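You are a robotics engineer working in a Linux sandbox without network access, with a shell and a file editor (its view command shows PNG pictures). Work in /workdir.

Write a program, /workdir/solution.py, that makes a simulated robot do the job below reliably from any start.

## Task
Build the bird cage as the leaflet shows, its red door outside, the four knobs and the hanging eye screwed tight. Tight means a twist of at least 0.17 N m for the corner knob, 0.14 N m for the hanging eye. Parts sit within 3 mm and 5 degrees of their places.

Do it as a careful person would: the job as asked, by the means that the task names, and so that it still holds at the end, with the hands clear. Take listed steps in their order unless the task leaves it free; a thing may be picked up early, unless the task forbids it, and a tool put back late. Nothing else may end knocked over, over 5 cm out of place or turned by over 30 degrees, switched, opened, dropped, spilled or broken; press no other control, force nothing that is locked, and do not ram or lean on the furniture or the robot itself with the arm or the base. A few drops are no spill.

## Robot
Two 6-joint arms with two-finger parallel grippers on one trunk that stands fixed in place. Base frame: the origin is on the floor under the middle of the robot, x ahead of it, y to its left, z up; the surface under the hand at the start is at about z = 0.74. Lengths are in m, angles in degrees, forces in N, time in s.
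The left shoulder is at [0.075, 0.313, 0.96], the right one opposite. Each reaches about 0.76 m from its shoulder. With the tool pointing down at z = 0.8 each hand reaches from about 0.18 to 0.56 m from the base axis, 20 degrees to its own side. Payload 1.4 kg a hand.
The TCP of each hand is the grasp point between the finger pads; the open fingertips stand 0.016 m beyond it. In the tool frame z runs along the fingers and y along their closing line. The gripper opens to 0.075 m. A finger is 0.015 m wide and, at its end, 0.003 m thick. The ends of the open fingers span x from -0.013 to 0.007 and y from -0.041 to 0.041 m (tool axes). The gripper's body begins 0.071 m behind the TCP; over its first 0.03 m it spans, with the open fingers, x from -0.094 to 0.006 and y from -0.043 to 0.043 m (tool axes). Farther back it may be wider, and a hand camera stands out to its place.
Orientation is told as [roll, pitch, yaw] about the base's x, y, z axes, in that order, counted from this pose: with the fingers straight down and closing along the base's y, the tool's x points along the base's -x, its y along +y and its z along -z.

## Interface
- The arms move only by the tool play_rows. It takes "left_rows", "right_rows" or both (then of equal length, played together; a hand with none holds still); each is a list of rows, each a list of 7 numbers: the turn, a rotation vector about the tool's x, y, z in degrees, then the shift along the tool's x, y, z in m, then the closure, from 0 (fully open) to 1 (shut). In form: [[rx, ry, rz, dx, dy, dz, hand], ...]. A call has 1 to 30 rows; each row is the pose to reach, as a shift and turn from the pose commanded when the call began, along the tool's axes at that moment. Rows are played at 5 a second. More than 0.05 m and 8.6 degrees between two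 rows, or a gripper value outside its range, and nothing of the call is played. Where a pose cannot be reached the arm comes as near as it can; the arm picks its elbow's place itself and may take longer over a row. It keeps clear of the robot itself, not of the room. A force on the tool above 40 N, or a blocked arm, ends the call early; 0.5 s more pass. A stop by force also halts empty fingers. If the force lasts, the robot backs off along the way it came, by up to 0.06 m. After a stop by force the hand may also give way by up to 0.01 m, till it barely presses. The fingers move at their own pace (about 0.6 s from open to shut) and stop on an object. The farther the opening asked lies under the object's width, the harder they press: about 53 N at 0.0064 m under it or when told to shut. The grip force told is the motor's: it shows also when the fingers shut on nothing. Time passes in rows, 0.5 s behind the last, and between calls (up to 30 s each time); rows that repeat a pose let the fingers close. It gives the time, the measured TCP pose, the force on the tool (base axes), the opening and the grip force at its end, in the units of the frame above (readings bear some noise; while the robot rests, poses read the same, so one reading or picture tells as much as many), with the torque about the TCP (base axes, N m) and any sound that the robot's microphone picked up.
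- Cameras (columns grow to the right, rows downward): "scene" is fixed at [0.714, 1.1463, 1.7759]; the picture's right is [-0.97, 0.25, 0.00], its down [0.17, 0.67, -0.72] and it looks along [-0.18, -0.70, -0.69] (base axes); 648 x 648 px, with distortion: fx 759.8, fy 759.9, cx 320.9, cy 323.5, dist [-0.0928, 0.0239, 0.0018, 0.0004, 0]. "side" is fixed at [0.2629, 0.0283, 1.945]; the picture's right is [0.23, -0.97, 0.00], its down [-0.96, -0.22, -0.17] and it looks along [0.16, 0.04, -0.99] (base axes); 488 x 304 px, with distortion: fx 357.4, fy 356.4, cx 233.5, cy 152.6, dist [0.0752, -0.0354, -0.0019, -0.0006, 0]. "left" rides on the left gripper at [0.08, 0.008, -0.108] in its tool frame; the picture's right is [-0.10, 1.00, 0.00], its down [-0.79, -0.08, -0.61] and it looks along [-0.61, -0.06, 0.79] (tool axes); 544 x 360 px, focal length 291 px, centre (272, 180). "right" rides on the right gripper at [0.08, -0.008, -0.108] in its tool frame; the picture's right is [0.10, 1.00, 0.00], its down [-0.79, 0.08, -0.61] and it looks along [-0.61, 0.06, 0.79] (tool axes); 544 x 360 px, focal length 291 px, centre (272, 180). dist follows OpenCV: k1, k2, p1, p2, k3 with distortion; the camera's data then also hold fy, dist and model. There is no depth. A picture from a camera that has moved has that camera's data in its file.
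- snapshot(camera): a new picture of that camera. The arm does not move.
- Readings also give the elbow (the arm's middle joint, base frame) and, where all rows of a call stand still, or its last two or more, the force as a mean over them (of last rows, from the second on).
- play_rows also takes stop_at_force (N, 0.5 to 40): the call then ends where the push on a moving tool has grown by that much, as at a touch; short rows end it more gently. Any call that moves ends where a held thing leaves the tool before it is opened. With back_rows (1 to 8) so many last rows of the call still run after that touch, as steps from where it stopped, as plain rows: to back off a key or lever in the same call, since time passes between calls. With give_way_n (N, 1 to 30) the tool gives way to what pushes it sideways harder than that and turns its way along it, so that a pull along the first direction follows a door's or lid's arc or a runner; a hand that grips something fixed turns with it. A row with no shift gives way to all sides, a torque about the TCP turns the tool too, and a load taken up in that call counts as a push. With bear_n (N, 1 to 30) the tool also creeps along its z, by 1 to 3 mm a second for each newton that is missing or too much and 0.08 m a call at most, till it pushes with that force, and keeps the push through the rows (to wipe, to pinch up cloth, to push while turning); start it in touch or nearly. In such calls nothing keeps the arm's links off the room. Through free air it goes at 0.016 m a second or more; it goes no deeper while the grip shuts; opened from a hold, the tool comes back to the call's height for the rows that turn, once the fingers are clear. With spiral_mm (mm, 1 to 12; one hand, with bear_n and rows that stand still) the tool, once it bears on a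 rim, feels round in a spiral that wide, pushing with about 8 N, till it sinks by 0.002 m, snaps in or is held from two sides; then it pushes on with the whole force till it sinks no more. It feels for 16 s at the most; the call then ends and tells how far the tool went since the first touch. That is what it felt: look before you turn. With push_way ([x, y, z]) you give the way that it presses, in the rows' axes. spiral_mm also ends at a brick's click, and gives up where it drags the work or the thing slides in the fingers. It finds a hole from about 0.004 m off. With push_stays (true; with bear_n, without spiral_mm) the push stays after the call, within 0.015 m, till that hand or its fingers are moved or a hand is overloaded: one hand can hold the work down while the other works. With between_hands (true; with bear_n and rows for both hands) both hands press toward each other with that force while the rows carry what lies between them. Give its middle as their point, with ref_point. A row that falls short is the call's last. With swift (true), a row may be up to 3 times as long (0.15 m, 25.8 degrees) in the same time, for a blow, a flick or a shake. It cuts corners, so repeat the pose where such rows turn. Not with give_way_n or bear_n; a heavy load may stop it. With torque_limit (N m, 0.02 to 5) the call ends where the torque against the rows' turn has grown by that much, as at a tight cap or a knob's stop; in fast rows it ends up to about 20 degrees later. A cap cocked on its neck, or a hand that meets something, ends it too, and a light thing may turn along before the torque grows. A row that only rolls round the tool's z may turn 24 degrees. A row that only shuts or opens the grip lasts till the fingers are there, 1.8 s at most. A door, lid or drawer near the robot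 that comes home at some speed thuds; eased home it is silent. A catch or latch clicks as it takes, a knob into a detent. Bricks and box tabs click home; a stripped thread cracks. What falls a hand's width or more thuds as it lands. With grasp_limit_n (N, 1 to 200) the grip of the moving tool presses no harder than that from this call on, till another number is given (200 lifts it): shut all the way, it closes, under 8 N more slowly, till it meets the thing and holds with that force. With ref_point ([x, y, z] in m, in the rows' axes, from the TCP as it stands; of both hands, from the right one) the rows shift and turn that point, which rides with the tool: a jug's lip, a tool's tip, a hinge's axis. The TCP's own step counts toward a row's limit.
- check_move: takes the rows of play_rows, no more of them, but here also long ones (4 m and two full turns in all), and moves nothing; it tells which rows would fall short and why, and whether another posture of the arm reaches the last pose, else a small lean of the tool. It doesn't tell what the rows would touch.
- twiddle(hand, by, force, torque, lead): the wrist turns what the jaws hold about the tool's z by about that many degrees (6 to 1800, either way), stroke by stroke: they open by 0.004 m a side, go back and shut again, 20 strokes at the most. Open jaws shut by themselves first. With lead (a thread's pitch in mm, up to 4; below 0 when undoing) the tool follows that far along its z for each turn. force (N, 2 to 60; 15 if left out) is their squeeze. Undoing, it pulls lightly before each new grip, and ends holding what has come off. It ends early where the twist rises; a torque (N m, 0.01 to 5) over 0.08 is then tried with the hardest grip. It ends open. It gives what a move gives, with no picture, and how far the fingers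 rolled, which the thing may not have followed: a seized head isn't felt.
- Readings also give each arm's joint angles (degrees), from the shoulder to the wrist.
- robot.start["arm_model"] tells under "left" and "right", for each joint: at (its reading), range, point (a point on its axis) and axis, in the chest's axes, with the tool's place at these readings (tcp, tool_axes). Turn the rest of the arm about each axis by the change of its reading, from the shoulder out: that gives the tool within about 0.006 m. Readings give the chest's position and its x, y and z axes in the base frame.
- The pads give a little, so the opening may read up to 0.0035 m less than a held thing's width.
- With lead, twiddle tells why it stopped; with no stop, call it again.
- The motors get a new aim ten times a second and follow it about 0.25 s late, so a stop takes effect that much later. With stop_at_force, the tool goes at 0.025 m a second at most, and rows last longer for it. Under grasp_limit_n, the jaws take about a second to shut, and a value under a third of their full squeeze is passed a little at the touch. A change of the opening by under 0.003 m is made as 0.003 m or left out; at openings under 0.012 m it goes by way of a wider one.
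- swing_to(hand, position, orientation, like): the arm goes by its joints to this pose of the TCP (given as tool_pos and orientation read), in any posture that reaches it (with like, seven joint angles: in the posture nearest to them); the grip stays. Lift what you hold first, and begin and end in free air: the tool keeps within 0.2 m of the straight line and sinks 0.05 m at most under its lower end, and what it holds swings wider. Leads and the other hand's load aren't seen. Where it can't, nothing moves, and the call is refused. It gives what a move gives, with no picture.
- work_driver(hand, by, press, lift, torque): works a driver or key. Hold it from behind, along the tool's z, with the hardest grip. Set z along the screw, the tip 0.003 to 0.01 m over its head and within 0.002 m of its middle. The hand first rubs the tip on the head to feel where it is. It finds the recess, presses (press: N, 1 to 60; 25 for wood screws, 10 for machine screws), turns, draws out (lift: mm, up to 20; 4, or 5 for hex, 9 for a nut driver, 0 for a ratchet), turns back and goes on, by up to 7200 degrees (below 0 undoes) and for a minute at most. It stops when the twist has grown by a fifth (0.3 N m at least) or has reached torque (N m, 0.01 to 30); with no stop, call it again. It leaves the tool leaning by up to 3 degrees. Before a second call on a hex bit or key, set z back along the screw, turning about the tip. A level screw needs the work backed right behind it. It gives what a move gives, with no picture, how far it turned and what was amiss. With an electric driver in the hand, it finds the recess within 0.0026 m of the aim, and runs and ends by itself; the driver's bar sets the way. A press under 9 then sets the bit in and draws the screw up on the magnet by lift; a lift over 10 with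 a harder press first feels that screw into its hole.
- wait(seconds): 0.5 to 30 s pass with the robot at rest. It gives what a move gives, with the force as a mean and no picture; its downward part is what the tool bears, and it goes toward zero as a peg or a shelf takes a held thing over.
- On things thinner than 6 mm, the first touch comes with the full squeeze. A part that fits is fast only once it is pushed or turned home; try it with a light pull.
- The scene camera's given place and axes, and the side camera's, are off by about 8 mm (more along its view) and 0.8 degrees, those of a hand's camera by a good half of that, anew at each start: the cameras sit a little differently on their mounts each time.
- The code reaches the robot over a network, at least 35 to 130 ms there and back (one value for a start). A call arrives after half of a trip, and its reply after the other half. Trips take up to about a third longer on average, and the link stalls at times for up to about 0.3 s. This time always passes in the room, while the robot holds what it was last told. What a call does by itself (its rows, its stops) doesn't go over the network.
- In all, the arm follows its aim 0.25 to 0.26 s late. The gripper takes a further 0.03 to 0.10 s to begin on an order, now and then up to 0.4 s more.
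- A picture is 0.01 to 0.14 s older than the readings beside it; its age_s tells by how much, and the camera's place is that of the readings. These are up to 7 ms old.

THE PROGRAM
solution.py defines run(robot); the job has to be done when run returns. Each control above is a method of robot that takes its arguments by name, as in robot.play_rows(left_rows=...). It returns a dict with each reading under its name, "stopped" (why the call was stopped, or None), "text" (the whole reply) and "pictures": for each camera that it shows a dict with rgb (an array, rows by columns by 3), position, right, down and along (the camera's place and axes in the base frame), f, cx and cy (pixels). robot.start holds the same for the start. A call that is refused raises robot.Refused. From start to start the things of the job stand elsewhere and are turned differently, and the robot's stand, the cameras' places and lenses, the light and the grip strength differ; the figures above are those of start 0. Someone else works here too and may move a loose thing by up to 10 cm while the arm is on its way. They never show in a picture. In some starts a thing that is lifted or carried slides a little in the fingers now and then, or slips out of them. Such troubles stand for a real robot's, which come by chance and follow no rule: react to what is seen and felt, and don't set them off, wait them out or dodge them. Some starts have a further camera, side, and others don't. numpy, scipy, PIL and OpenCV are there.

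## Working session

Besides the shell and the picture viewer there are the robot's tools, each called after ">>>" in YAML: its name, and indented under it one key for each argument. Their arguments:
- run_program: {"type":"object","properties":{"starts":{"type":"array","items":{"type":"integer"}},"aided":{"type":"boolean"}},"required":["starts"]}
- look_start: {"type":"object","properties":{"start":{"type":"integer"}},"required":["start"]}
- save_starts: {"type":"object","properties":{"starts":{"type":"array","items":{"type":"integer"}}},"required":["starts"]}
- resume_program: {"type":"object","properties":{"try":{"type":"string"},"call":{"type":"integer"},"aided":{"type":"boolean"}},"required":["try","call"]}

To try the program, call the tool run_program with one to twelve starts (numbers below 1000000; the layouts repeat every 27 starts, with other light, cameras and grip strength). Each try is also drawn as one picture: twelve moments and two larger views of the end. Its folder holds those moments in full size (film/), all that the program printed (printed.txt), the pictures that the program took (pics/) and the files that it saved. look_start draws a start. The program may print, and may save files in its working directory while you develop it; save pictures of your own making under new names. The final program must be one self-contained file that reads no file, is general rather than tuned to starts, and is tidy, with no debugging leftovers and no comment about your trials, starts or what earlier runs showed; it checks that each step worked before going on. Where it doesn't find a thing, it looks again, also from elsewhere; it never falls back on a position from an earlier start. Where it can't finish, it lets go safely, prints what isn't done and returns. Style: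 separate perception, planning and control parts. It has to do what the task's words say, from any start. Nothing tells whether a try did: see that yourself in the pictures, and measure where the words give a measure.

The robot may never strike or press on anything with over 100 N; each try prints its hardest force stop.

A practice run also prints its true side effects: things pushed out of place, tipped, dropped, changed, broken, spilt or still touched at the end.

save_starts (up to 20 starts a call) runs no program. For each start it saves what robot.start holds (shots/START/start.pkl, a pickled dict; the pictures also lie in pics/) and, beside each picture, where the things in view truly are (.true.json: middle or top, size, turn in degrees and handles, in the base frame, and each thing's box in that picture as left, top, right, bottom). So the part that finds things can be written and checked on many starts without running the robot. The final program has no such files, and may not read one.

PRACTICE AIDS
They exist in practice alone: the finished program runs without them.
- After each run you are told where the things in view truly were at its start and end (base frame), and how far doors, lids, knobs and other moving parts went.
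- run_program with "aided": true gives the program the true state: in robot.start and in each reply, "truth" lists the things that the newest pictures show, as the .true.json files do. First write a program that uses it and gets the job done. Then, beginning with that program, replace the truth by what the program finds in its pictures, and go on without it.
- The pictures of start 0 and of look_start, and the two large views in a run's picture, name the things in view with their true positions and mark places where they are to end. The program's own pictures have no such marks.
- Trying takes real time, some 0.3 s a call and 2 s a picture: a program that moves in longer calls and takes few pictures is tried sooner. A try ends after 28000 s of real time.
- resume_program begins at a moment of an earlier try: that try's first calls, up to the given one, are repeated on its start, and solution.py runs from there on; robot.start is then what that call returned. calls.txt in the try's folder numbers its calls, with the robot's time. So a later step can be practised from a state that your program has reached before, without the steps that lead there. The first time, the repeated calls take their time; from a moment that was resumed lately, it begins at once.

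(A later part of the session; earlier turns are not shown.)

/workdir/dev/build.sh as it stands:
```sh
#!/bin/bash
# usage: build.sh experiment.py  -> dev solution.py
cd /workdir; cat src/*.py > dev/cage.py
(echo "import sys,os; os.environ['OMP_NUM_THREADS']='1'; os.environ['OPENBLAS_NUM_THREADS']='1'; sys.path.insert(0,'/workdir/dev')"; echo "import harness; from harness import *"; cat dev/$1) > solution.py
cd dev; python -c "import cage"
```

```bash
cd /workdir; cat src/k_fit.py src/l_job.py; cat dev/xfull.py
```

```text
# ---------------------------------------------------------------------------- control: putting in and screwing on

class Fitter(Worker):
    """Puts the parts into their seats, and screws them tight."""

    def mind_cage(self, picture):
        """Has the fixed camera look for the cage if a hand's picture that should show it does not."""
        self.track_cage(picture)
        base, supports = self.things["base"], picture.supports
        seen = [supports[one] for one in self.world.family(base) if one in supports and one.kind.radius > 0.06]
        if seen and max(seen) < 1.3 * SUPPORTED and np.mean(seen) < SUPPORTED:
            self.confirm("scene", base)
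            raise Trouble("the cage does not show where it was thought to be")

    def watch(self, thing, target, poses):
        """Sends the free hand to where its camera best shows a held thing and what it goes into."""
        hand, idle = thing.parent.hand, other(thing.parent.hand)
        space = self.planner.space(arm=hand, poses=self.tools[hand].arm.inverse(np.array(poses)))
        for distances in ((0.12, 0.26 + thing.kind.radius), (0.25, 0.45)):
            q, cameras = self.planner.views(idle, thing.pose()[:3, 3], distances, space, 6000, 200)
            if len(q) > 5:
                break
        chosen = self.world.rng.permutation(len(q))[:30]
        doubts = [self.world.foresee(idle, q[i], cameras[i], thing, self.world.family(target)) for i in chosen]
        log("views", len(q), np.sort(doubts)[:5] * 1000)
        for i in chosen[np.argsort(doubts)[:4]]:
            if self.try_view(idle, q[i]):
                break

    def locate(self, thing, target, poses):
        """Looks from side to side until it is known well enough where a held part is over its target."""
        hand = thing.parent.hand
        for _ in range(3):
            self.watch(thing, target, poses)
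            self.mind_cage(self.regard(other(hand), thing))
            self.regard(hand, thing)
            log("  doubt", round(self.world.doubt(thing, target) * 1000, 2))
            if self.world.doubt(thing, target) < 0.0007:
                break

    def insert(self, thing, target, seat, way):
        """Lowers a held part into a seat on a target, probing round the seat if it does not go in at once, and leaves it there."""
        tool, hand, mouth = thing.parent, thing.parent.hand, way.mouth
        trim, probe, planned = 0.8 * self.rig.sag(hand), np.zeros(3), target.pose() @ seat @ inv(thing.local)

        def goal(height, share=0.0):
            if astray(target.pose() @ seat @ inv(thing.local), planned, 0.014, (7 if thing.kind.radius > 0.05 else 15) * DEG):
                raise Trouble(f"the {thing.name} or its seat has moved")
            return target.pose() @ pose(height * EZ + share * way.aside + probe) @ seat @ inv(thing.local)

        def offset():
            return gap(inv(target.pose()) @ thing.pose(), seat)

        def height():
            tool.strain(0.3 * DEG)
            self.jostle()
            thing.loosen(spread((0.5, 0.1, 0.5), 1), thing.grasp.centre)
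            for camera in (other(hand), hand):
                self.regard(camera, thing)
            log("  seen", mm(offset()))
            return offset()[2]

        def entered():
            """Whether the part shows below the mouth of its guide, and then follows the hand farther down it."""
            if height() > max(mouth - 0.003, (mouth + way.thread) / 2):
                return False
            for z in (z for z in (mouth - 0.014, mouth - 0.03) if z > way.thread):
                self.rig.glide(hand, goal(z), 0.006, trim)
                log("stage", round(z * 1000), mm(offset()))
                if offset()[2] > z + 0.007:
                    return False
            return True

        self.make_room(hand, [goal(way.thread), goal(mouth)])
        poses = [goal(z) for z in np.linspace(way.thread, mouth + way.headroom, 5)]
        self.watch(thing, target, poses)
        self.mind_cage(self.regard(other(hand), thing))
        log("top", mm(offset()), trim / DEG)
        for attempt in range(9):
            above = mouth + 0.04 * thing.kind.radius + (0.0045 if attempt else 0.008)
            probe[:] = rot_z(2.4 * attempt) @ EX * 0.0007 * math.sqrt(max(attempt - 1, 0))
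            self.rig.swoop(hand, goal(mouth + HEADROOM, 0.6), goal(above, 0.3), goal(above, 0.3), trim)
            trim += self.rig.miss(hand, goal(above, 0.3), 0.005) / (1.3 + attempt / 2)
            log("hover", mm(offset()))
            if attempt % 3 == 0:
                self.locate(thing, target, poses)
            else:
                self.regard(other(hand), thing)
            log("  seen", mm(offset()))
            self.rig.swoop(hand, goal(mouth + HEADROOM, 0.3), goal(mouth + 0.005), goal(mouth - 0.006), trim)
            log("down", mm(offset()))
            if way.stir and offset()[2] > mouth - 0.004:
                self.rig.stir(hand, goal(mouth - 0.006), way.stir, trim)
                log("stirred", mm(offset()))
            if entered():
                break
            tool.strain(0.3 * DEG)
        else:
            raise Trouble(f"the {thing.name} does not go in")
        for beyond in (0.002, 0.008):
            self.rig.glide(hand, goal(way.thread - beyond), 0.008, trim)
            log("bottom", mm(offset()), self.rig.reply[f"{hand}_contact_force"])
            if height() < way.thread + min(0.0045, (mouth - way.thread) / 2):
                break
        rocked = [turned(goal(0.003), rot(angle * DEG * target.pose()[:3, 1]), thing.middle()) for angle in way.rocks]
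        thing.attach(target)
        for T in rocked:
            self.rig.glide(hand, T, 0.004, trim)
            self.jostle(1.5)
        self.let_go(hand, thing.grasp.opening)
        self.judge(thing, pose(way.thread * EZ) @ seat)
        log("  left", mm(offset()), tru(self, thing))

    def judge(self, thing, seat):
        """Learns from both hands' pictures whether a part that has been let go has sunk to its seat or has stuck where it was."""
        self.jostle()
        pictures = [self.look(hand, [one for one in self.world.known() if one is not thing]) for hand in HANDS]
        saved, outcomes = self.world.belief.save(), []
        for local in [seat] + [thing.local] * int(gap(thing.local, seat)[2] > 0.002):
            self.world.belief.restore(saved)
            thing.reset(thing.parent, local, spread((0.7, 0.7, 0.8 if thing.kind.swings else 0.4), (0.6, 0.6, 1.5)))
            supports = [support for picture in pictures for support in self.world.observe(picture, [thing]).values()]
            level = self.world.profile(pictures, thing, EZ, np.zeros(1))[0]
            outcomes.append((sum(supports) + level, max(supports, default=1), self.world.belief.save()))
        log("  judge", [np.round(one[:2], 2) for one in outcomes])
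        _, support, estimate = max(outcomes, key=lambda outcome: outcome[0])
        self.world.belief.restore(estimate)
        if support < 0.7 * SUPPORTED:
            self.world.lose(thing)
            raise Trouble(f"the {thing.name} is not in its seat")

    def seated(self, thing, target, seats, way):
        """Whether a part that no hand holds is down in one of the seats."""
        local = inv(target.pose()) @ thing.pose()
        return not isinstance(thing.parent, Tool) and any(
            np.linalg.norm(local[:2, 3] - seat[:2, 3]) < 0.004 and local[2, 3] - seat[2, 3] < way.thread + 0.0035
            and tilt_of(local) < (12 if way.thread else 4) * DEG for seat in seats)

    def fit(self, thing, target, seats, way, liking=None):
        """Takes a part to one of the given seats on a target and puts it in."""
        if not self.seated(thing, target, seats, way):
            turns_ = [pose(R=rot_z(k * 15 * DEG)) for k in range(24)] if way.thread else thing.kind.twins[::len(thing.kind.twins) // 8 or 1]
            choices = [seat @ turn for seat in seats for turn in turns_]
            low = max(way.thread - 0.0015, 0)
            goals = [self.planner.site(thing, target.pose() @ pose(low * EZ) @ seat, way.mouth - low + way.headroom,
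                                       target.pose()[:3, :3] @ way.aside) for seat in choices]
            site = self.bring(thing, goals, np.repeat(liking, len(turns_)) if liking else 0.0)
            checkpoint(self, "over")
            self.insert(thing, target, next(seat for seat, goal in zip(choices, goals) if goal is site), way)
            if not self.seated(thing, target, seats, way):
                raise Trouble(f"the {thing.name} is not down in its seat")
        thing.attach(target)

    def tighten(self, thing, seat):
        """Screws a part that sits on its thread down to its seat, until it twice running takes more than the twist asked."""
        firm, ring = 0, thing.kind is KINDS["eye"]
        for bout in range(9 if ring else 1):
            firm = self.screw(thing, seat, firm, ring and bout > 0 and thing.local[2, 3] - seat[2, 3] < 0.003)
            if firm == 2:
                break
        self.jostle()
        thing.loosen(spread((0.3, 0.3, 1.5), 1))
        for hand in HANDS:
            self.look(hand)
        log("  screwed", firm, mm(gap(thing.local, seat)))
        if firm < 2 or thing.local[2, 3] - seat[2, 3] > 0.0035:
            raise Trouble(f"the {thing.name} does not come tight on its seat")

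    def screw(self, thing, seat, firm, by_faces):
        """Turns a part stroke by stroke with one hand, and counts on how many strokes in a row have met the twist asked.

        A ring that runs free is taken by its faces and across its rim in turn; only its faces take a real twist."""
        base, kind, ring = self.things["base"], thing.name.split()[0], thing.kind is KINDS["eye"]
        (hand, grasp), start, swing = self.planner.strokes(thing, base.pose() @ seat, yaw_of(thing.local) if by_faces else None)
        log("strokes", hand, round(tilt_of(grasp.tool @ pose(R=TOOL_DOWN)) / DEG), start / DEG, swing / DEG)
        tool, trim, idle = self.tools[hand], np.zeros(6), [0.07]

        def place(angle):
            local = pose((*(thing.local[:2, 3] + seat[:2, 3]) / 2, max(thing.local[2, 3], seat[2, 3])), rot_z(angle))
            return base.pose() @ local @ grasp.tool

        def arc(a, b, step):
            return [place(angle) for angle in a + (b - a) * ramped(int(abs(b - a) / step) + 3)]

        def grip_angle():
            """The angle nearest to the stroke's start at which the pads meet the part squarely."""
            if by_faces:
                return start - wrap(start - yaw_of(thing.local), math.pi)
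            return start - (start - yaw_of(thing.local) + 12 * DEG) % (math.pi / 2) + 12 * DEG if ring else start

        def reached():
            return start - swing / 2 + wrap(yaw_of(inv(base.pose()) @ tool.pose() @ inv(grasp.tool)) - start + swing / 2)

        self.go_home(other(hand))
        self.approach(thing, hand, lambda: place(grip_angle()), grasp.opening)
        for stroke in range(int(8 * 2 * math.pi / swing)):
            first, force, twist = grip_angle(), SCREW_GRIPS[kind], TWISTS[kind]
            end, pace = min(start - swing, first - 10 * DEG), (3 if firm or by_faces else 7) * DEG
            stopped = self.rig.stroke(hand, 0, force, arc(first, end, pace), trim, torque_limit=twist) or ""
            torque, across = self.rig.reply[f"{hand}_wrist_torque"][2], ring and (tool.opening > 0.024 or "left the tool" in stopped)
            met = "torque" in stopped or torque > np.median(idle) + 1.3 * twist or bool(across and stopped)
            if stopped and not met or not (across or grasp.fills(tool.opening) or ring and tool.opening > grasp.width):
                self.let_go(hand, grasp.opening)
                raise Trouble(f"the {hand} hand has lost the {thing.name}")
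            firm, idle = firm + 1 if met and not across else 0, idle + [torque] * (not met)
            log(" stroke", stroke, round(tool.opening * 1000, 1), round((first - reached()) / DEG), round(torque, 2), firm,
                mm(gap(tool.pose(), place(reached()))), self.rig.reply[f"{hand}_contact_force"])
            if firm == 1:
                self.rig.stroke(hand, 0, force, arc(reached(), max(reached() - 15 * DEG, end - 5 * DEG), 3 * DEG), trim)
                log("   extra", self.rig.reply[f"{hand}_wrist_torque"][2])
            sunk = PITCH * (first - reached()) / (2 * math.pi)
            thing.local = pose(thing.local[:3, 3] - sunk * EZ, rot_z(reached() + across * math.pi / 2))
            thing.loosen(spread((0.1, 0.1, 0.3), (0.3, 0.3, 15 if met else 5)))
            if firm == 2 or by_faces or ring and met:
                break
            if self.rig.stroke(hand, grasp.opening, 200, arc(reached(), grip_angle(), 8 * DEG), trim):
                raise Trouble(f"the {hand} hand has met something at the {thing.name}")
            trim += 0.3 * self.rig.miss(hand, place(grip_angle()))
            if ring or stroke % 3 == 0:
                self.jostle()
                self.look(hand)
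                log("     ", mm(gap(thing.local, seat)))
        self.let_go(hand, grasp.opening)
        self.look(hand)
        return firm


# ---------------------------------------------------------------------------- the job

RANK = {"knob": 1, "short": -3, "cup": 1, "perch": 1}


class Builder(Fitter):
    """Builds the cage in the order of the leaflet."""

    def __init__(self, robot):
        super().__init__(robot)
        self.done = []

    def loose_parts(self):
        parts = [thing for thing in self.world.known() if thing.parent is self.world.room and thing.kind.pinches and thing.name != "base"]
        return sorted(parts, key=lambda thing: thing.kind.radius)

    def in_the_way(self, spot):
        space = Space([(CAGE, spot)])
        return [thing for thing in self.loose_parts()
                if space.gaps(carried(thing.kind, thing.pose())[None, :, :3], thing.kind.balls[:, 3])[0] < 0.012]

    def choose_spot(self):
        """A place for the cage that both arms reach, with little in the way."""
        x = max(0.40, self.things["table"].pose()[0, 3] - 0.27)
        most = min(self.things["rack"].pose()[1, 3] - 0.265, 0.03)
        return min((flat_pose(x, y, CAGE_YAW) for y in np.linspace(min(most, -0.01), most, 5)),
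                   key=lambda T: sum(0.5 + 10 * thing.kind.radius for thing in self.in_the_way(T)) + 20 * abs(T[1, 3]))

    def gather(self):
        """Fetches, as far as it can be done now, the parts that the cage would shut in."""
        for thing in self.loose_parts():
            if abs(thing.middle()[1]) < 0.25 and not self.planner.in_reach(thing, thing.pose()):
                with contextlib.suppress(*FAULTS):
                    self.persist(self.put_aside, thing, tries=3)

    def clear_spot(self, spot):
        """Takes away what lies where the cage is to stand; the tray goes into the base if there is no other room for it."""
        for thing in self.in_the_way(spot):
            with contextlib.suppress(*FAULTS):
                self.persist(self.put_aside, thing, tries=2)
        for thing in self.in_the_way(spot):
            self.persist(self.build_in if thing.name == "tray" else self.put_aside, thing)

    def place_base(self, base, spot):
        """Carries the base to its spot, with a hand on each of two rods."""
        holds, way = self.planner.carriage(base, [spot @ twin for twin in base.kind.twins])
        for hand, grasp in holds:
            self.approach(base, hand, lambda: base.pose() @ grasp.tool, grasp.opening)
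        if not all([grasp.fills(self.rig.shut(hand, grasp.force)) for hand, grasp in holds]):
            raise Trouble("a hand missed the base")
        try:
            for start, end in zip((base.pose(), *way[1:-1]), way[1:-1]):
                self.rig.bear(holds, start, end, 0.014)
        finally:
            hand, grasp = holds[0]
            over = self.tools[hand].pose() @ inv(grasp.tool) if self.rig.reply["stopped"] else way[-2]
            base.reset(self.world.room, flat_pose(*over[:2, 3], yaw_of(over)), spread((5, 5, 0.1), (0.05, 0.05, 3)))
            self.rig.bear(holds, over, shifted(base.pose(), -0.002 * EZ), 0.008)
            for hand, grasp in holds:
                self.rig.open(hand, grasp.opening)
        for hand, grasp in holds:
            self.let_go(hand, grasp.opening)
        for hand in HANDS:
            self.confirm(hand, base)
        base.local = base.kind.nearest_twin(base.local, spot)
        miss = gap(base.pose(), spot)
        log("base", mm(miss), tru(self, base))
        if np.linalg.norm(miss[:2]) > 0.02 or abs(miss[5]) > 8 * DEG:
            raise Trouble("the base has not come to its place")

    def empty_seats(self, thing):
        """The seats for a part's kind that no other part has taken, the farthest from the left arm first."""
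        base, kind = self.things["base"], thing.name.split()[0]
        taken = [one.local[:2, 3] for one in self.world.all(kind) if one.parent is base and one is not thing]
        seats = [seat for seat in SEATS[kind] if all(np.linalg.norm(seat[:2, 3] - place) > 0.02 for place in taken)]
        return sorted(seats, key=lambda seat: -np.linalg.norm((base.pose() @ seat)[:2, 3] - (0.06, 0.3)))

    def build_in(self, thing):
        """Fits a part to an empty seat of its kind."""
        kind, seats = thing.name.split()[0], self.empty_seats(thing)
        self.fit(thing, self.things["doorway" if kind == "door" else "base"], seats, WAYS[kind],
                 [RANK.get(kind, 3) * rank for rank in range(len(seats))])

    def screw_on(self, thing):
        self.build_in(thing)
        seat = min(self.empty_seats(thing), key=lambda seat: np.linalg.norm(seat[:3, 3] - thing.local[:3, 3]))
        self.tighten(thing, seat)

    def park(self, doorway):
        """Lays the doorway on the short panels' empty holders, where it no longer hides the long panel."""
        self.bring(doorway, [Site(self.things["rack"].pose() @ local, 0.03, "rack") for local in SHELF])

    def steps(self):
        """The steps after the base, in their order."""
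        every, knobs = self.world.all, sorted(self.world.all("knob"), key=lambda knob: -abs(knob.middle()[1]))
        return ([(self.build_in, thing) for kind in ("tray", "cup", "perch", "post", "short") for thing in every(kind)]
                + [(self.park, self.things["doorway"])]
                + [(self.build_in, self.things[name]) for name in ("long", "doorway", "door", "roof")]
                + [(self.screw_on, thing) for thing in knobs + every("eye")])

    def lay_out(self):
        """Makes room for the cage, and puts its base there; takes it back if something has come to lie under it."""
        base, spot = self.things["base"], self.choose_spot()
        self.planner.reserved, origin = [(CAGE, spot)], base.pose()
        log("site", spot[:2, 3], [t.name for t in self.in_the_way(spot)])
        self.gather()
        for _ in range(3):
            self.clear_spot(spot)
            self.persist(self.place_base, base, spot)
            if tilt_of(base.pose()) < 2 * DEG:
                return self.gather()
            self.persist(self.place_base, base, origin)
            self.tour()
            self.catch_up(base)
        raise Trouble("the base does not stand level")

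    def assemble(self):
        for step, thing in self.steps():
            if (step, thing) not in self.done:
                self.persist(step, thing)
                self.done.append((step, thing))

    def undone(self):
        return [thing.name for step, thing in self.steps() if step != self.park and (step, thing) not in self.done]

    def stand_back(self):
        """Sets down what the hands still hold, and takes them clear of the work."""
        for hand in HANDS:
            thing = self.world.held(hand)
            with contextlib.suppress(*FAULTS):
                if thing:
                    self.persist(self.put_aside, thing, tries=2)
        for hand in HANDS * 2:
            try:
                self.go_home(hand)
            except FAULTS:
                with contextlib.suppress(*FAULTS):
                    self.withdraw(hand)


def run(robot):
    builder = Builder(robot)
    try:
        builder.survey(robot.start)
        checkpoint(builder, "survey")
        builder.lay_out()
        builder.assemble()
        print("The cage is built; its knobs and its eye are tight.")
    except FAULTS as trouble:
        print(f"Stopped because {trouble}. Not in place or not tight: {', '.join(builder.undone())}.")
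    builder.stand_back()
def run(robot):
    try: cage.run(begin(robot,states=False)); log('END')
    except Exception: log(traceback.format_exc())
```

```bash
cd /workdir; cat src/i_ctrl.py; cat src/e_kit.py
```

```text
# ---------------------------------------------------------------------------- control

FRICTION_LAG = np.array([0.22, 0.5, 0.4, 0.25, 0.33, 0.28]) * DEG
MEETING = "it would meet the robot"


def eased(count):
    """Shares of a way for so many rows, starting and ending slowly."""
    share = np.arange(1, count + 1) / count
    return share * share * (3 - 2 * share)


def ramped(count):
    """Shares of a way for so many rows, even but for the first and the last."""
    steps = np.minimum(np.minimum(np.arange(count), np.arange(count)[::-1]) + 1, 2.5)
    return np.cumsum(steps) / steps.sum()


def paced(start, end, pace):
    """Poses for rows along a straight line, at about pace metres a row."""
    step = gap(end, start)
    length = max(np.linalg.norm(step[:3]), 0.3 * np.linalg.norm(step[3:]))
    return np.array([nudge(start, step * share) for share in eased(int(1.5 * length / pace) + 3)])


def strides(poses):
    """The shifts and the angles from each pose to the next."""
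    steps = np.array([gap(U, T) for T, U in zip(poses, poses[1:])])
    return np.linalg.norm(steps[:, :3], axis=1), np.linalg.norm(steps[:, 3:], axis=1)


def resampled(start, rows, times):
    """Rows at broken numbers, counted from a start."""
    return np.column_stack([np.interp(times, np.arange(len(column)), column) for column in np.vstack([start, rows]).T])


class Rig:
    """Drives the robot's arms to true joint angles, and keeps the world's tools up to date."""

    def __init__(self, robot, world):
        self.robot, self.world = robot, world
        self.nominal = {hand: Kinematics(hand) for hand in HANDS}
        self.aim, self.anchored, self.heading = {}, {}, {hand: np.zeros(6) for hand in HANDS}
        self.closure = {hand: max(1 - robot.start[f"{hand}_opening"] / FULL_OPENING, 0.0) for hand in HANDS}
        self.asked = {hand: FULL_OPENING for hand in HANDS}
        self.note(robot.start)

    def note(self, reply, ways=None):
        self.reply = {name: value for name, value in reply.items() if name != "pictures"}
        for hand, tool in self.world.tools.items():
            R = Rotation.from_euler("xyz", reply[f"{hand}_orientation"], degrees=True).as_matrix() @ TOOL_DOWN
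            reading = self.nominal[hand].inverse(pose(reply[f"{hand}_tool_pos"], R))
            if np.isnan(reading).any():
                reading = np.delete(reply[f"{hand}_joint angles"], 2) * DEG
            tool.read(reading, reply[f"{hand}_opening"], (ways or {}).get(hand, ()))

    def snapshot(self, camera):
        return self.world.take(camera, self.robot.snapshot(camera=camera)["pictures"][camera])

    def rest(self):
        self.note(self.robot.wait(seconds=0.5))

    def anchor(self, hand):
        """Makes the pose that is commanded a known one: that at which the hand stands."""
        self.aim[hand], self.anchored[hand] = self.world.tools[hand].reading, True
        T = self.nominal[hand].forward(self.aim[hand])
        angles = Rotation.from_matrix(T[:3, :3] @ TOOL_DOWN).as_euler("xyz", degrees=True)
        try:
            self.note(self.robot.swing_to(hand=hand, position=T[:3, 3].tolist(), orientation=angles.tolist()))
        except self.robot.Refused:
            pass

    def send(self, aims, ways=None, **options):
        """Plays one call of rows through joint readings, given by hand; tells why it was stopped, if it was."""
        for hand, q in aims.items():
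            steps = inv(self.nominal[hand].forward(self.aim[hand])) @ self.nominal[hand].forward(np.array(q))
            options[f"{hand}_rows"] = [[*(rotvec(step[:3, :3]) / DEG).tolist(), *step[:3, 3].tolist(), float(self.closure[hand])]
                                       for step in steps]
        try:
            reply = self.robot.play_rows(**options)
        except self.robot.Refused as refusal:
            self.anchored |= {hand: False for hand in aims}
            return str(refusal)
        self.note(reply, ways)
        stopped = reply["stopped"]
        for hand, q in aims.items():
            reading = self.world.tools[hand].reading
            self.aim[hand] = reading if reply["stopped"] else q[-1]
            if any(name.startswith(f"{hand} hand out of reach") for name in reply):
                self.anchored[hand] = False
                if travel(reading, self.aim[hand]) > 0.02:
                    self.anchor(hand)
                    stopped = MEETING
        return stopped

    def lead(self, hand, q, trim):
        """For rows of true joint angles, what the joints are to read and the aims that lead them there against their friction."""
        tool = self.world.tools[hand]
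        headings, lashes = [self.heading[hand]], [tool.lash]
        for step in np.diff(np.vstack([tool.joints(), q]), axis=0):
            headings.append(np.clip(headings[-1] + step / (0.2 * DEG), -1, 1))
            lashes.append(np.clip(lashes[-1] + step / (0.3 * DEG), -1, 1))
        readings, self.heading[hand] = tool.readings_at(q, np.array(lashes[1:])), headings[-1]
        return readings, np.clip(readings + FRICTION_LAG * headings[1:] + trim, LIMITS[:, 0] + 0.2 * DEG, LIMITS[:, 1] - 0.2 * DEG)

    def cuts(self, hand, aims):
        """Into how many rows each step from one aim to the next has to be cut."""
        shifts, angles = strides(self.nominal[hand].forward(np.vstack([self.aim[hand], aims])))
        return np.ceil(np.maximum(shifts / 0.046, angles / (8.2 * DEG)) + 1e-6)

    def follow(self, rows, trim=0.0, pause=0, **options):
        """Goes through rows of true joint angles, given by hand, after some rows of pause; tells why it was stopped, if it was."""
        if np.isnan(list(rows.values())).any():
            raise Trouble(f"the {' or '.join(rows)} arm cannot reach")
        led = {hand: self.lead(hand, q, trim) for hand, q in rows.items()}
        cuts = np.max([self.cuts(hand, aims) for hand, (_, aims) in led.items()], 0)
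        times = np.concatenate([np.zeros(pause)] + [k + np.arange(1, count + 1) / count for k, count in enumerate(cuts)])
        led = {hand: (resampled(self.world.tools[hand].reading, ways, times), resampled(self.aim[hand], aims, times))
               for hand, (ways, aims) in led.items()}
        for first in range(0, len(times), 30):
            ways, aims = ({hand: pair[k][first:first + 30] for hand, pair in led.items()} for k in (0, 1))
            stopped = self.send(aims, ways, **options)
            if stopped:
                self.heading |= {hand: np.zeros(6) for hand in rows}
                return stopped
        return None

    def rows(self, hand, corners, pace):
        """Joint angles for rows along straight legs in joint space, at about pace metres a row."""
        arm, rows = self.world.tools[hand].arm, []
        for a, b in zip(corners, corners[1:]):
            shifts, angles = strides(arm.forward(np.linspace(a, b, 9)))
            length = max(8 * shifts.max(), 0.3 * 8 * angles.max(), 0.35 * np.abs(b - a).max())
            rows.append(a + (b - a) * eased(int(1.5 * length / pace) + 3)[:, None])
        return np.vstack(rows + [corners[-1:]])

    def line(self, hand, start, end, pace):
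        """Joint angles for rows along a straight line of the tool."""
        return self.world.tools[hand].arm.inverse(paced(start, end, pace))

    def bear(self, holds, start, end, pace):
        """Moves a thing that both hands hold from one pose to another."""
        way = paced(start, end, pace)
        stopped = self.follow({hand: self.world.tools[hand].arm.inverse(way @ grasp.tool) for hand, grasp in holds})
        if stopped:
            raise Trouble(f"the arms were stopped: {stopped}")

    def move(self, hand, q, trim=0.0):
        stopped = self.follow({hand: q}, trim)
        if stopped:
            raise (Barred if stopped == MEETING else Trouble)(f"the {hand} arm was stopped: {stopped}")

    def travel(self, hand, corners):
        """Goes along a path through free air, or back along it if it is barred."""
        tool = self.world.tools[hand]
        if not self.anchored[hand] or np.abs(self.aim[hand] - tool.reading).max() > 2 * DEG and not self.world.held(hand):
            log("ANCHOR", hand, (self.aim[hand] - tool.reading) / DEG)
            self.anchor(hand)
        rows = self.rows(hand, corners, 0.036)
        try:
            self.move(hand, rows)
        except Barred:
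            self.move(hand, rows[travel(rows, tool.joints()).argmin()::-1])
            raise

    def glide(self, hand, end, pace=0.012, trim=0.0):
        """Moves the tool straight to a pose."""
        self.move(hand, self.line(hand, self.world.tools[hand].pose(), end, pace), trim)

    def swoop(self, hand, top, hover, end, trim):
        """Comes straight from one pose through a second to a third, each joint moving, so that its lag repeats."""
        arm = self.world.tools[hand].arm
        q, stroke = self.line(hand, top, end, 0.006), arm.inverse(hover) - arm.inverse(top)
        way = np.where(stroke > -0.3 * DEG, 1, -1)
        share = np.linalg.norm(arm.forward(q)[:, :3, 3] - top[:3, 3], axis=1) / np.linalg.norm(gap(hover, top)[:3])
        q -= np.outer(np.maximum(1 - share / 0.8, 0), way * np.maximum(2.2 * FRICTION_LAG + 0.2 * DEG - way * stroke, 0))
        back = self.line(hand, self.world.tools[hand].pose(), arm.forward(q[0]), 0.014)
        self.move(hand, np.vstack([back, q[:1], q]), trim)

    def stir(self, hand, T, radius, trim):
        """Takes the tool out from a pose, twice round it on a level circle, and back."""
        steps = [rot_z(5 * math.pi * share) @ EX * radius * min(3 * share, 1, 5 - 5 * share) for share in np.arange(1, 25) / 24]
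        self.move(hand, self.world.tools[hand].arm.inverse(np.array([shifted(T, step) for step in steps])), trim)

    def miss(self, hand, T, most=0.01):
        """By how much the joints fall short of those for the pose T, as far as that amounts to a given distance."""
        tool = self.world.tools[hand]
        return (tool.arm.inverse(T) - tool.joints()) * most / max(most, np.linalg.norm(gap(T, tool.pose())[:3]))

    def sag(self, hand):
        """By how much more than their friction accounts for the joints trail their aims."""
        return self.aim[hand] - self.world.tools[hand].reading - FRICTION_LAG * self.heading[hand]

    def stroke(self, hand, opening, force, poses, trim, **options):
        """Opens or shuts the fingers and then takes the tool through poses; tells why it was stopped, if it was."""
        self.closure[hand] = max(1 - opening / FULL_OPENING, 0.0)
        return self.follow({hand: self.world.tools[hand].arm.inverse(np.array(poses))}, trim, 2, grasp_limit_n=force, **options)

    def open(self, hand, opening):
        self.closure[hand], self.asked[hand] = float(np.clip(1 - opening / FULL_OPENING, 0, 1)), opening
        if abs(self.world.tools[hand].opening - opening) > 0.001:
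            self.send({hand: [self.aim[hand]] * 2}, grasp_limit_n=200)

    def shut(self, hand, force):
        """Shuts the fingers, and gives the opening at which they stop."""
        self.closure[hand] = 1.0
        self.send({hand: [self.aim[hand]] * 3}, grasp_limit_n=200 if force > 50 else force)
        return self.world.tools[hand].opening


# ---------------------------------------------------------------------------- geometry: the kit

PAIR = (-1, 1)
QUADRANTS = tuple(itertools.product(PAIR, PAIR))


def base_shape():
    shape = Shape().box((-115, 115), (-85, 85), (2.5, 15), WOOD, bevel=2.5).box((-105, 105), (-75, 75), (0, 2.5), WOOD, edges=False)
    for k in PAIR:
        shape.box((-89.7, 89.7), (60 * k, 80.2 * k), (15, 23.4), WOOD, bevel=1.5)
        shape.box((89.7 * k, 110 * k), (-59.7, 59.7), (15, 23.4), WOOD, bevel=1.5)
    for k, j in QUADRANTS:
        shape.tube((100 * k, 70 * j, 15), (100 * k, 70 * j, 196), 2.1, BRASS, rims=False)
    return shape


def tray_shape():
    shape = Shape().box((-85.8, 85.8), (-55.8, 55.8), (0, 4.5), GREEN)
    for k in PAIR:
        shape.box((-89, 89), (55.8 * k, 59 * k), (0, 16.4), GREEN).box((85.8 * k, 89 * k), (-55.8, 55.8), (0, 16.4), GREEN)
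        shape.tube((28 * k, 22 * k, 4.5), (28 * k, 22 * k, 26), 9.7, GREEN, 6.6)
        shape.tube((60 * k, -31 * k, 4.5), (60 * k, -31 * k, 11.1), 20.1, GREEN, 16.9)
    return shape


def cup_shape():
    return Shape().tube((0, 0, 0), (0, 0, 30), 16, YELLOW, 13.7).tube((0, 0, 0), (0, 0, 2), 13.7, YELLOW, edges=False)


def perch_shape():
    return Shape().tube((0, 0, 0), (0, 0, 73), 5, CANE).tube((-30, 0, 73), (30, 0, 73), 6, CANE)


def post_shape():
    shape = Shape().box((-6.5, 6.5), (-6.5, 6.5), (0, 160), DARK)
    for k, j in QUADRANTS:
        shape.box((3.3 * k, 10 * k), (3.3 * j, 10 * j), (0, 160), DARK, bevel=1.5)
    return shape


def bar_places(count):
    return (np.arange(count) - (count - 1) / 2) * 12.06


def panel_shape(half, bars, gateway=0.0):
    shape, inner = Shape(), half - 8.3
    for k in PAIR:
        shape.box((inner * k, half * k), (-3, 3), (0, 151.4), WOOD)
    for z in ((0, 11.3), (74.5, 79.7), (138, 151.4)):
        shape.box((-inner, inner), (-3, 3), z, WOOD)
    for x in bar_places(bars):
        shape.tube((x, 0, 79.7 if abs(x) < gateway else 11.3), (x, 0, 138), 1.3, CANE, rims=False, edges=False)
    return shape


def doorway_shape():
    shape = panel_shape(93, 13, 30).box((-27.2, 27.2), (-11.3, -3), (1, 11.2), WOOD)
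    for k in PAIR:
        shape.box((22.3 * k, 30.7 * k), (-3, 3), (11.3, 74.5), WOOD)
        shape.box((27.2 * k, 32 * k), (-8.9, -3), (1, 61), WOOD).box((22 * k, 32 * k), (-11.3, -8.9), (1, 61), WOOD)
    return shape


def door_shape():
    shape = Shape().box((-19, 19), (-2.1, 2.1), (0, 8.2), RED).box((-19, 19), (-2.1, 2.1), (50, 66), RED)
    for k in PAIR:
        shape.box((19 * k, 26 * k), (-2.1, 2.1), (0, 66), RED)
    for x in (-9.5, 0, 9.5):
        shape.tube((x, 0, 8.2), (x, 0, 50), 1.3, CANE, rims=False)
    return shape.box((-6.8, 6.8), (-22, -2.1), (52, 65), RED)


def roof_shape():
    shape = Shape().box((-51.3, 51.3), (-7.5, 7.5), (36.6, 53), WOOD).tube((0, 0, 53), (0, 0, 63), 2.1, BRASS, rims=False)
    for k in PAIR:
        shape.box((-115, 115), (58 * k, 85 * k), (0, 7.3), WOOD).box((88 * k, 115 * k), (-58, 58), (0, 7.3), WOOD)
        for share in np.linspace(-1, 1, 13):
            shape.tube((81 * share, 60 * k, 7), (48 * share, 6 * k, 38), 1.4, CANE, rims=False, edges=False)
        for share in np.linspace(-1, 1, 8):
            shape.tube((90 * k, 48 * share, 7), (50 * k, 5 * share, 38), 1.4, CANE, rims=False, edges=False)
    for k, j in QUADRANTS:
        shape.tube((100 * k, 70 * j, 7.3), (100 * k, 70 * j, 7.35), 3.1, HOLE)
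    return shape


def knob_shape():
    shape = Shape().tube((0, 0, 0), (0, 0, 15.2), 12, DARK).tube((0, 0, 15.2), (0, 0, 17.7), 9, DARK, edges=False)
    return shape.tube((0, 0, 17.7), (0, 0, 24), 4.5, DARK, edges=False).ball((0, 0, 24.5), 5.6, DARK)


def eye_shape():
    shape = Shape().tube((0, 0, 0), (0, 0, 9.5), 10, BRASS).tube((0, 0, 9.5), (0, 0, 12.5), 6.5, BRASS, edges=False)
    angles = np.arange(17) * math.pi / 8
    ring = np.stack([14.3 * np.sin(angles), 0 * angles, 28.3 + 14.3 * np.cos(angles)], 1)
    for a, b in zip(ring, ring[1:]):
        shape.tube(a, b, 2.1, BRASS, rims=False)
    return shape


def rack_shape():
    """The rack, seen from the long panel's slot."""
    shape = Shape().box((-290.6, 30), (-110.3, 185.8), (0, 8), PINE)
    for (x, half), (k, j) in itertools.product(((0, 93), (-60, 93), (-120, 63), (-180, 63)), QUADRANTS):
        shape.box((x + 3.7 * j, x + 10.5 * j), ((half - 9.5) * k, (half + 2) * k), (8, 48), PINE)
    for x in (-120, -200):
        shape.tube((x, 148, 8), (x, 148, 24.3), 12.2, PINE, 6.4)
    for y in (85, 28.3, -28.3, -85):
        shape.tube((-250, y, 8), (-250, y, 48), 2, BRASS, edges=False)
    for k, j in QUADRANTS:
        shape.box((2.9 * j - 20, 9.7 * j - 20), (146.2 + 16.5 * k, 146.2 + 28 * k), (8, 32), PINE)
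    return shape


def table_shape():
    return Shape().box((-350, 350), (-600, 600), (-25, 0), TABLE)


def leaflet_shape():
    return Shape().box((0, 306), (-211, 211), (-1, 0), PAPER, rot_y(-60 * DEG))


def pinch(centre, across, width, cost=0.0, force=53, gaps=(30, 12), flat=True, depths=(0, 5, 10)):
    """A place to hold a part (mm): where the pads meet it, their closing line, the gaps to come in with, how far beyond the TCP."""
    return np.array(centre, float) * MM, unit(across), width * MM, cost, force, np.array(gaps) * MM, flat, np.array(depths) * MM


def around(count):
    return [(math.cos(a), math.sin(a), 0) for a in np.arange(count) * math.pi / count]


def panel_pinches(half, bars):
    rails = [pinch((x, 0, 144), EY, 6, abs(x) / 60, gaps=(24, 14)) for x in np.linspace(12 - half, half - 12, 7)]
    stiles = [pinch(((half - 5) * k, 0, z), EY, 6, 1.5, gaps=(24, 14)) for k in PAIR for z in (130, 77)]
    stiles += [pinch(((half - 4.2) * k, 0, z), EX, 8.3, 8.0, gaps=(8,), depths=(5, 10, 15.5)) for k in PAIR for z in (50, 110)]
    span = 3 if bars % 2 else 4
    return rails + stiles + [pinch((0, 0, z), EX, 12.06 * (span - 1) + 2.6, 2.0, 30, (5,), False) for z in (122, 104)]


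class Grasp:
    """The tool's pose in a part's frame, with the pinch that it makes."""

    def __init__(self, tool, hold, opening, cost):
        self.tool, self.opening, self.cost = tool, min(opening, FULL_OPENING), cost
        self.centre, self.across, self.width, _, self.force, _, self.flat, *_ = self.hold = hold

    def fills(self, opening):
        """Whether the part is between fingers that are shut to this opening."""
        return max(self.width - 0.0045, self.width / 4) < opening < self.width + 0.003


Hold = collections.namedtuple("Hold", "hand grasp")


class Kind:
    """A sort of part: its shape, its symmetry, the ways it can lie and be held, the strokes to screw it by, the leans it rights."""

    def __init__(self, shape, folds=1, ups=(EZ,), stands=0, pinches=(), swings=(), leans=()):
        self.shape, self.pinches, self.swings, self.leans = shape.done(), pinches, swings, leans
        self.twins = [pose(R=rot_z(2 * math.pi * k / folds)) for k in range(folds)]
        self.middle = (shape.lo + shape.hi) / 2
        self.radius = np.linalg.norm(shape.hi - shape.lo) / 2
        self.points, self.normals, self.materials, self.area = shape.skin(1500, np.random.default_rng(0))
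        self.rests = [self.resting(align(up, EZ)) for up in ups]
        self.stands = self.rests[:stands]

    def resting(self, R):
        """The pose in which the part, turned by R, lies on the plane z = 0 with its middle over the origin."""
        return pose(-(R @ self.middle) * (1, 1, 0) - (self.points @ R[2]).min() * EZ, R)

    def balls(self):
        return self.shape.cover(min(0.015, self.radius / 2.5))

    def grasps(self):
        """Every pinch from every side from which the hand gets at it without touching the part."""
        hand, found = Kinematics("left"), []
        for hold in self.pinches:
            centre, across, width, cost, _, gaps, _, depths = hold
            palm = hand.balls[hand.link == 6]
            balls = np.vstack([hand.fingers(width + gaps[-1]), hand.fingers(width + 0.004), palm + (0, 0, 0, 0.004),
                               palm * (1, -1, 1, 1) + (0, 0, 0, 0.004)])
            for angle, flip, depth in itertools.product(np.arange(24) * 15 * DEG, PAIR, depths):
                tool = pose(centre, align(EY, across * flip) @ rot_y(angle)) @ pose(-depth * EZ)
                if (self.shape.distance(apply(tool, balls[:, :3])) > balls[:, 3]).all():
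                    found += [Grasp(tool, hold, width + slack, cost + 30 * abs(depth - 0.003) + 25 * (gaps[0] - slack))
                              for slack in gaps]
        return found

    def nearest_twin(self, T, other):
        """Of the poses that look the same as T, the one that is turned least from another."""
        return max((T @ twin for twin in self.twins), key=lambda U: np.trace(U[:3, :3].T @ other[:3, :3]))


LEANS = (0, 12, 20, 20, 26)
KINDS = {
    "table": Kind(table_shape()),
    "leaflet": Kind(leaflet_shape()),
    "rack": Kind(rack_shape()),
    "base": Kind(base_shape(), 2, stands=1, pinches=[
        pinch((100 * k, 70 * j, z), across, 4.2, flat=False, gaps=(26,), depths=(2,))
        for k, j in QUADRANTS for z in (70, 110, 150) for across in around(8)]),
    "tray": Kind(tray_shape(), 2, stands=1, pinches=[
        pinch((28 * k, 22 * k, 19), across, 19.4, flat=False, gaps=(22,), depths=(0, 4, 7))
        for k in PAIR for across in around(12)]),
    "cup": Kind(cup_shape(), 24, (EZ, EX), 1, [pinch((0, 0, 21), across, 32, 0, 18, (26, 12), False)
                                                   for across in around(12)]),
    "perch": Kind(perch_shape(), 2, (EZ, EY), pinches=[
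        pinch((0, 0, 73), EY, 12, gaps=(24, 12)), pinch((0, 0, 73), EX, 60, 0.3, gaps=(15,))] + [
        pinch((0, 0, 52), across, 10, 0.6, flat=False, gaps=(24, 12)) for across in around(6)]),
    "post": Kind(post_shape(), 4, (EZ, EX), pinches=[
        pinch((0, 0, z), across, width, cost + (width > 20), flat=width == 20, gaps=(24, 13))
        for z, cost in ((80, 0.4), (105, 0), (125, 0.1), (145, 1.5)) for across, width in zip(around(4), (20, 28.3) * 2)]),
    "short": Kind(panel_shape(63, 8), 2, (EZ, EY), pinches=panel_pinches(63, 8)),
    "long": Kind(panel_shape(93, 13), 2, (EZ, EY), pinches=panel_pinches(93, 13)),
    "doorway": Kind(doorway_shape(), 1, (EZ, -EY, (0, 1, -0.09)), pinches=panel_pinches(93, 13)),
    "door": Kind(door_shape(), 1, ((0, 0.934, 0.358), -EY, (0.72, 0.7, 0), (-0.72, 0.7, 0), (0, 0.05, -1)), 1, [
        pinch((0, -14, 59), EX, 14, gaps=(22, 12))] + [pinch((0, 0, z), EX, 52, 0.4, 35, (20, 12)) for z in (14, 33, 56)] + [
        pinch((x, 0, z), EY, 4, 0.8, gaps=(20,)) for x, z in ((0, 5), (-21, 33), (21, 33), (-18, 58), (18, 58))],
        leans=(0, 0, 15, 25, 35)),
    "roof": Kind(roof_shape(), 2, stands=1, pinches=[pinch((x, 0, 47), EY, 15, abs(x) / 60, gaps=(20,)) for x in (-24, 0, 24)] + [
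        pinch((0, 0, 60.5), across, 4.8, 2.0, flat=False, gaps=(20,)) for across in around(6)]),
    "knob": Kind(knob_shape(), 24, (EZ, EX, (1, 0, -0.59)), 2, [
        pinch((0, 0, 9), across, 23.6, flat=False, gaps=(22, 13, 7), depths=(7, 10.5)) for across in around(12)], range(30, 151, 10), LEANS),
    "eye": Kind(eye_shape(), 2, (EZ, (0, 1, -0.2)), 2, [
        pinch((0, 0, 28.3), EY, 4.2, gaps=(42, 22), depths=(0,)),
        pinch((0, 0, 28.3), EX, 32.8, 1.5, flat=False, gaps=(22, 12), depths=(0, 5))] + [
        pinch((0, 0, 5), across, 20, 0.3, flat=False, gaps=(22, 13, 7), depths=(7, 10.5)) for across in around(12)], (90,), LEANS),
}


def slot(x, y, z, yaw=0):
    return flat_pose(x * MM, y * MM, yaw * DEG, z * MM)


# Where the rack keeps its parts.
SLOTS = {"long": slot(0, 0, 8, -90), "doorway": slot(-60, 0, 8, -90), "short 1": slot(-180, 0, 8, -90), "short 2": slot(-120, 0, 8, -90),
         "perch 1": slot(-200, 148, 8, -90), "perch 2": slot(-120, 148, 8, -90), "post 1": slot(-250, -85, 8),
         "post 2": slot(-250, -28.3, 8), "post 3": slot(-250, 28.3, 8), "post 4": slot(-250, 85, 8)}
TABLE_FROM_RACK = slot(5, -265, 0)
SHELF = [slot(-150, 0, 51, yaw) @ pose(R=rot_x(-90 * DEG)) @ pose(-0.075 * EZ) for yaw in (0, 180)]
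FULL_RACK = Kind(functools.reduce(lambda shape, name: shape.include(KINDS[name.split()[0]].shape, SLOTS[name]), SLOTS, rack_shape()))
# Where the parts belong: in the base's frame, with the doorway on its -y side; the door in the doorway's frame.
SEATS = {"tray": [slot(0, 0, 15)], "cup": [slot(60 * k, -31 * k, 19) for k in PAIR],
         "perch": [slot(28 * k, 22 * k, 19, 90) for k in PAIR], "post": [slot(100 * k, 70 * j, 15) for k, j in QUADRANTS],
         "short": [slot(100 * k, 0, 23, 90) for k in PAIR], "long": [slot(0, 70, 23)], "doorway": [slot(0, -69.5, 23)],
         "door": [slot(0, -5.9, 11.2)], "roof": [slot(0, 0, 175)], "eye": [slot(0, 0, 228)],
         "knob": [slot(100 * k, 70 * j, 182.3) for k, j in QUADRANTS]}
# A part's way into its seat: the heights above it where its guide and its thread begin, the side that it comes from, how far over
# its guide it is clear of the cage, the circle that works it down a chamfer, and the turns (degrees) by which a panel's ends press
# the posts square.
HEADROOM = 0.03
Way = collections.namedtuple("Way", "mouth thread aside headroom stir rocks", defaults=(0.0, np.zeros(3), HEADROOM, 0.0, ()))
WAYS = {"tray": Way(0.0084), "cup": Way(0.0071), "perch": Way(0.022, stir=0.0025), "post": Way(0.181), "roof": Way(0.021),
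        "door": Way(0.0498, aside=-0.015 * EY), "knob": Way(0.0137, 0.0065, stir=0.0035), "eye": Way(0.010, 0.006, stir=0.0035),
        "short": Way(0.152, headroom=0.045), **dict.fromkeys(("long", "doorway"), Way(0.152, headroom=0.045, rocks=(-3, 3)))}
TWISTS, SCREW_GRIPS, PITCH = {"knob": 0.17, "eye": 0.14}, {"knob": 28, "eye": 22}, 0.001
CAGE, CAGE_YAW = Shape().box((-115, 115), (-85, 85), (0, 215), WOOD).done(), -110 * DEG
# The table's block with the walls behind it, in the table's frame; the robot's stand; all that may stand on the table.
SURROUNDS = (Shape().box((-350, 350), (-600, 600), (-700, -25), TABLE).box((350, 450), (-900, 900), (-700, 900), TABLE)
             .box((-900, 450), (-700, -600), (-700, 900), TABLE).done())
STAND = (Shape().box((-130, 170), (-460, 460), (0, 870), BLACK).tube((-50, 0, 0), (-50, 0, 1900), 50, BLACK)
         .tube((60, 300, 0), (60, 300, 895), 58, BLACK).tube((60, -300, 0), (60, -300, 895), 58, BLACK).done())
UNSEEN = Shape().box((240, 1000), (-900, 900), (0, 945), TABLE).box((700, 1000), (-900, 900), (0, 1030), TABLE).done()
```

```bash
cd /workdir/dev; ./build.sh xfull.py; cat /workdir/solution.py | head -8
```

```text
import sys,os; os.environ['OMP_NUM_THREADS']='1'; os.environ['OPENBLAS_NUM_THREADS']='1'; sys.path.insert(0,'/workdir/dev')
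import harness; from harness import *
def run(robot):
    try: cage.run(begin(robot,states=False)); log('END')
    except Exception: log(traceback.format_exc())
```

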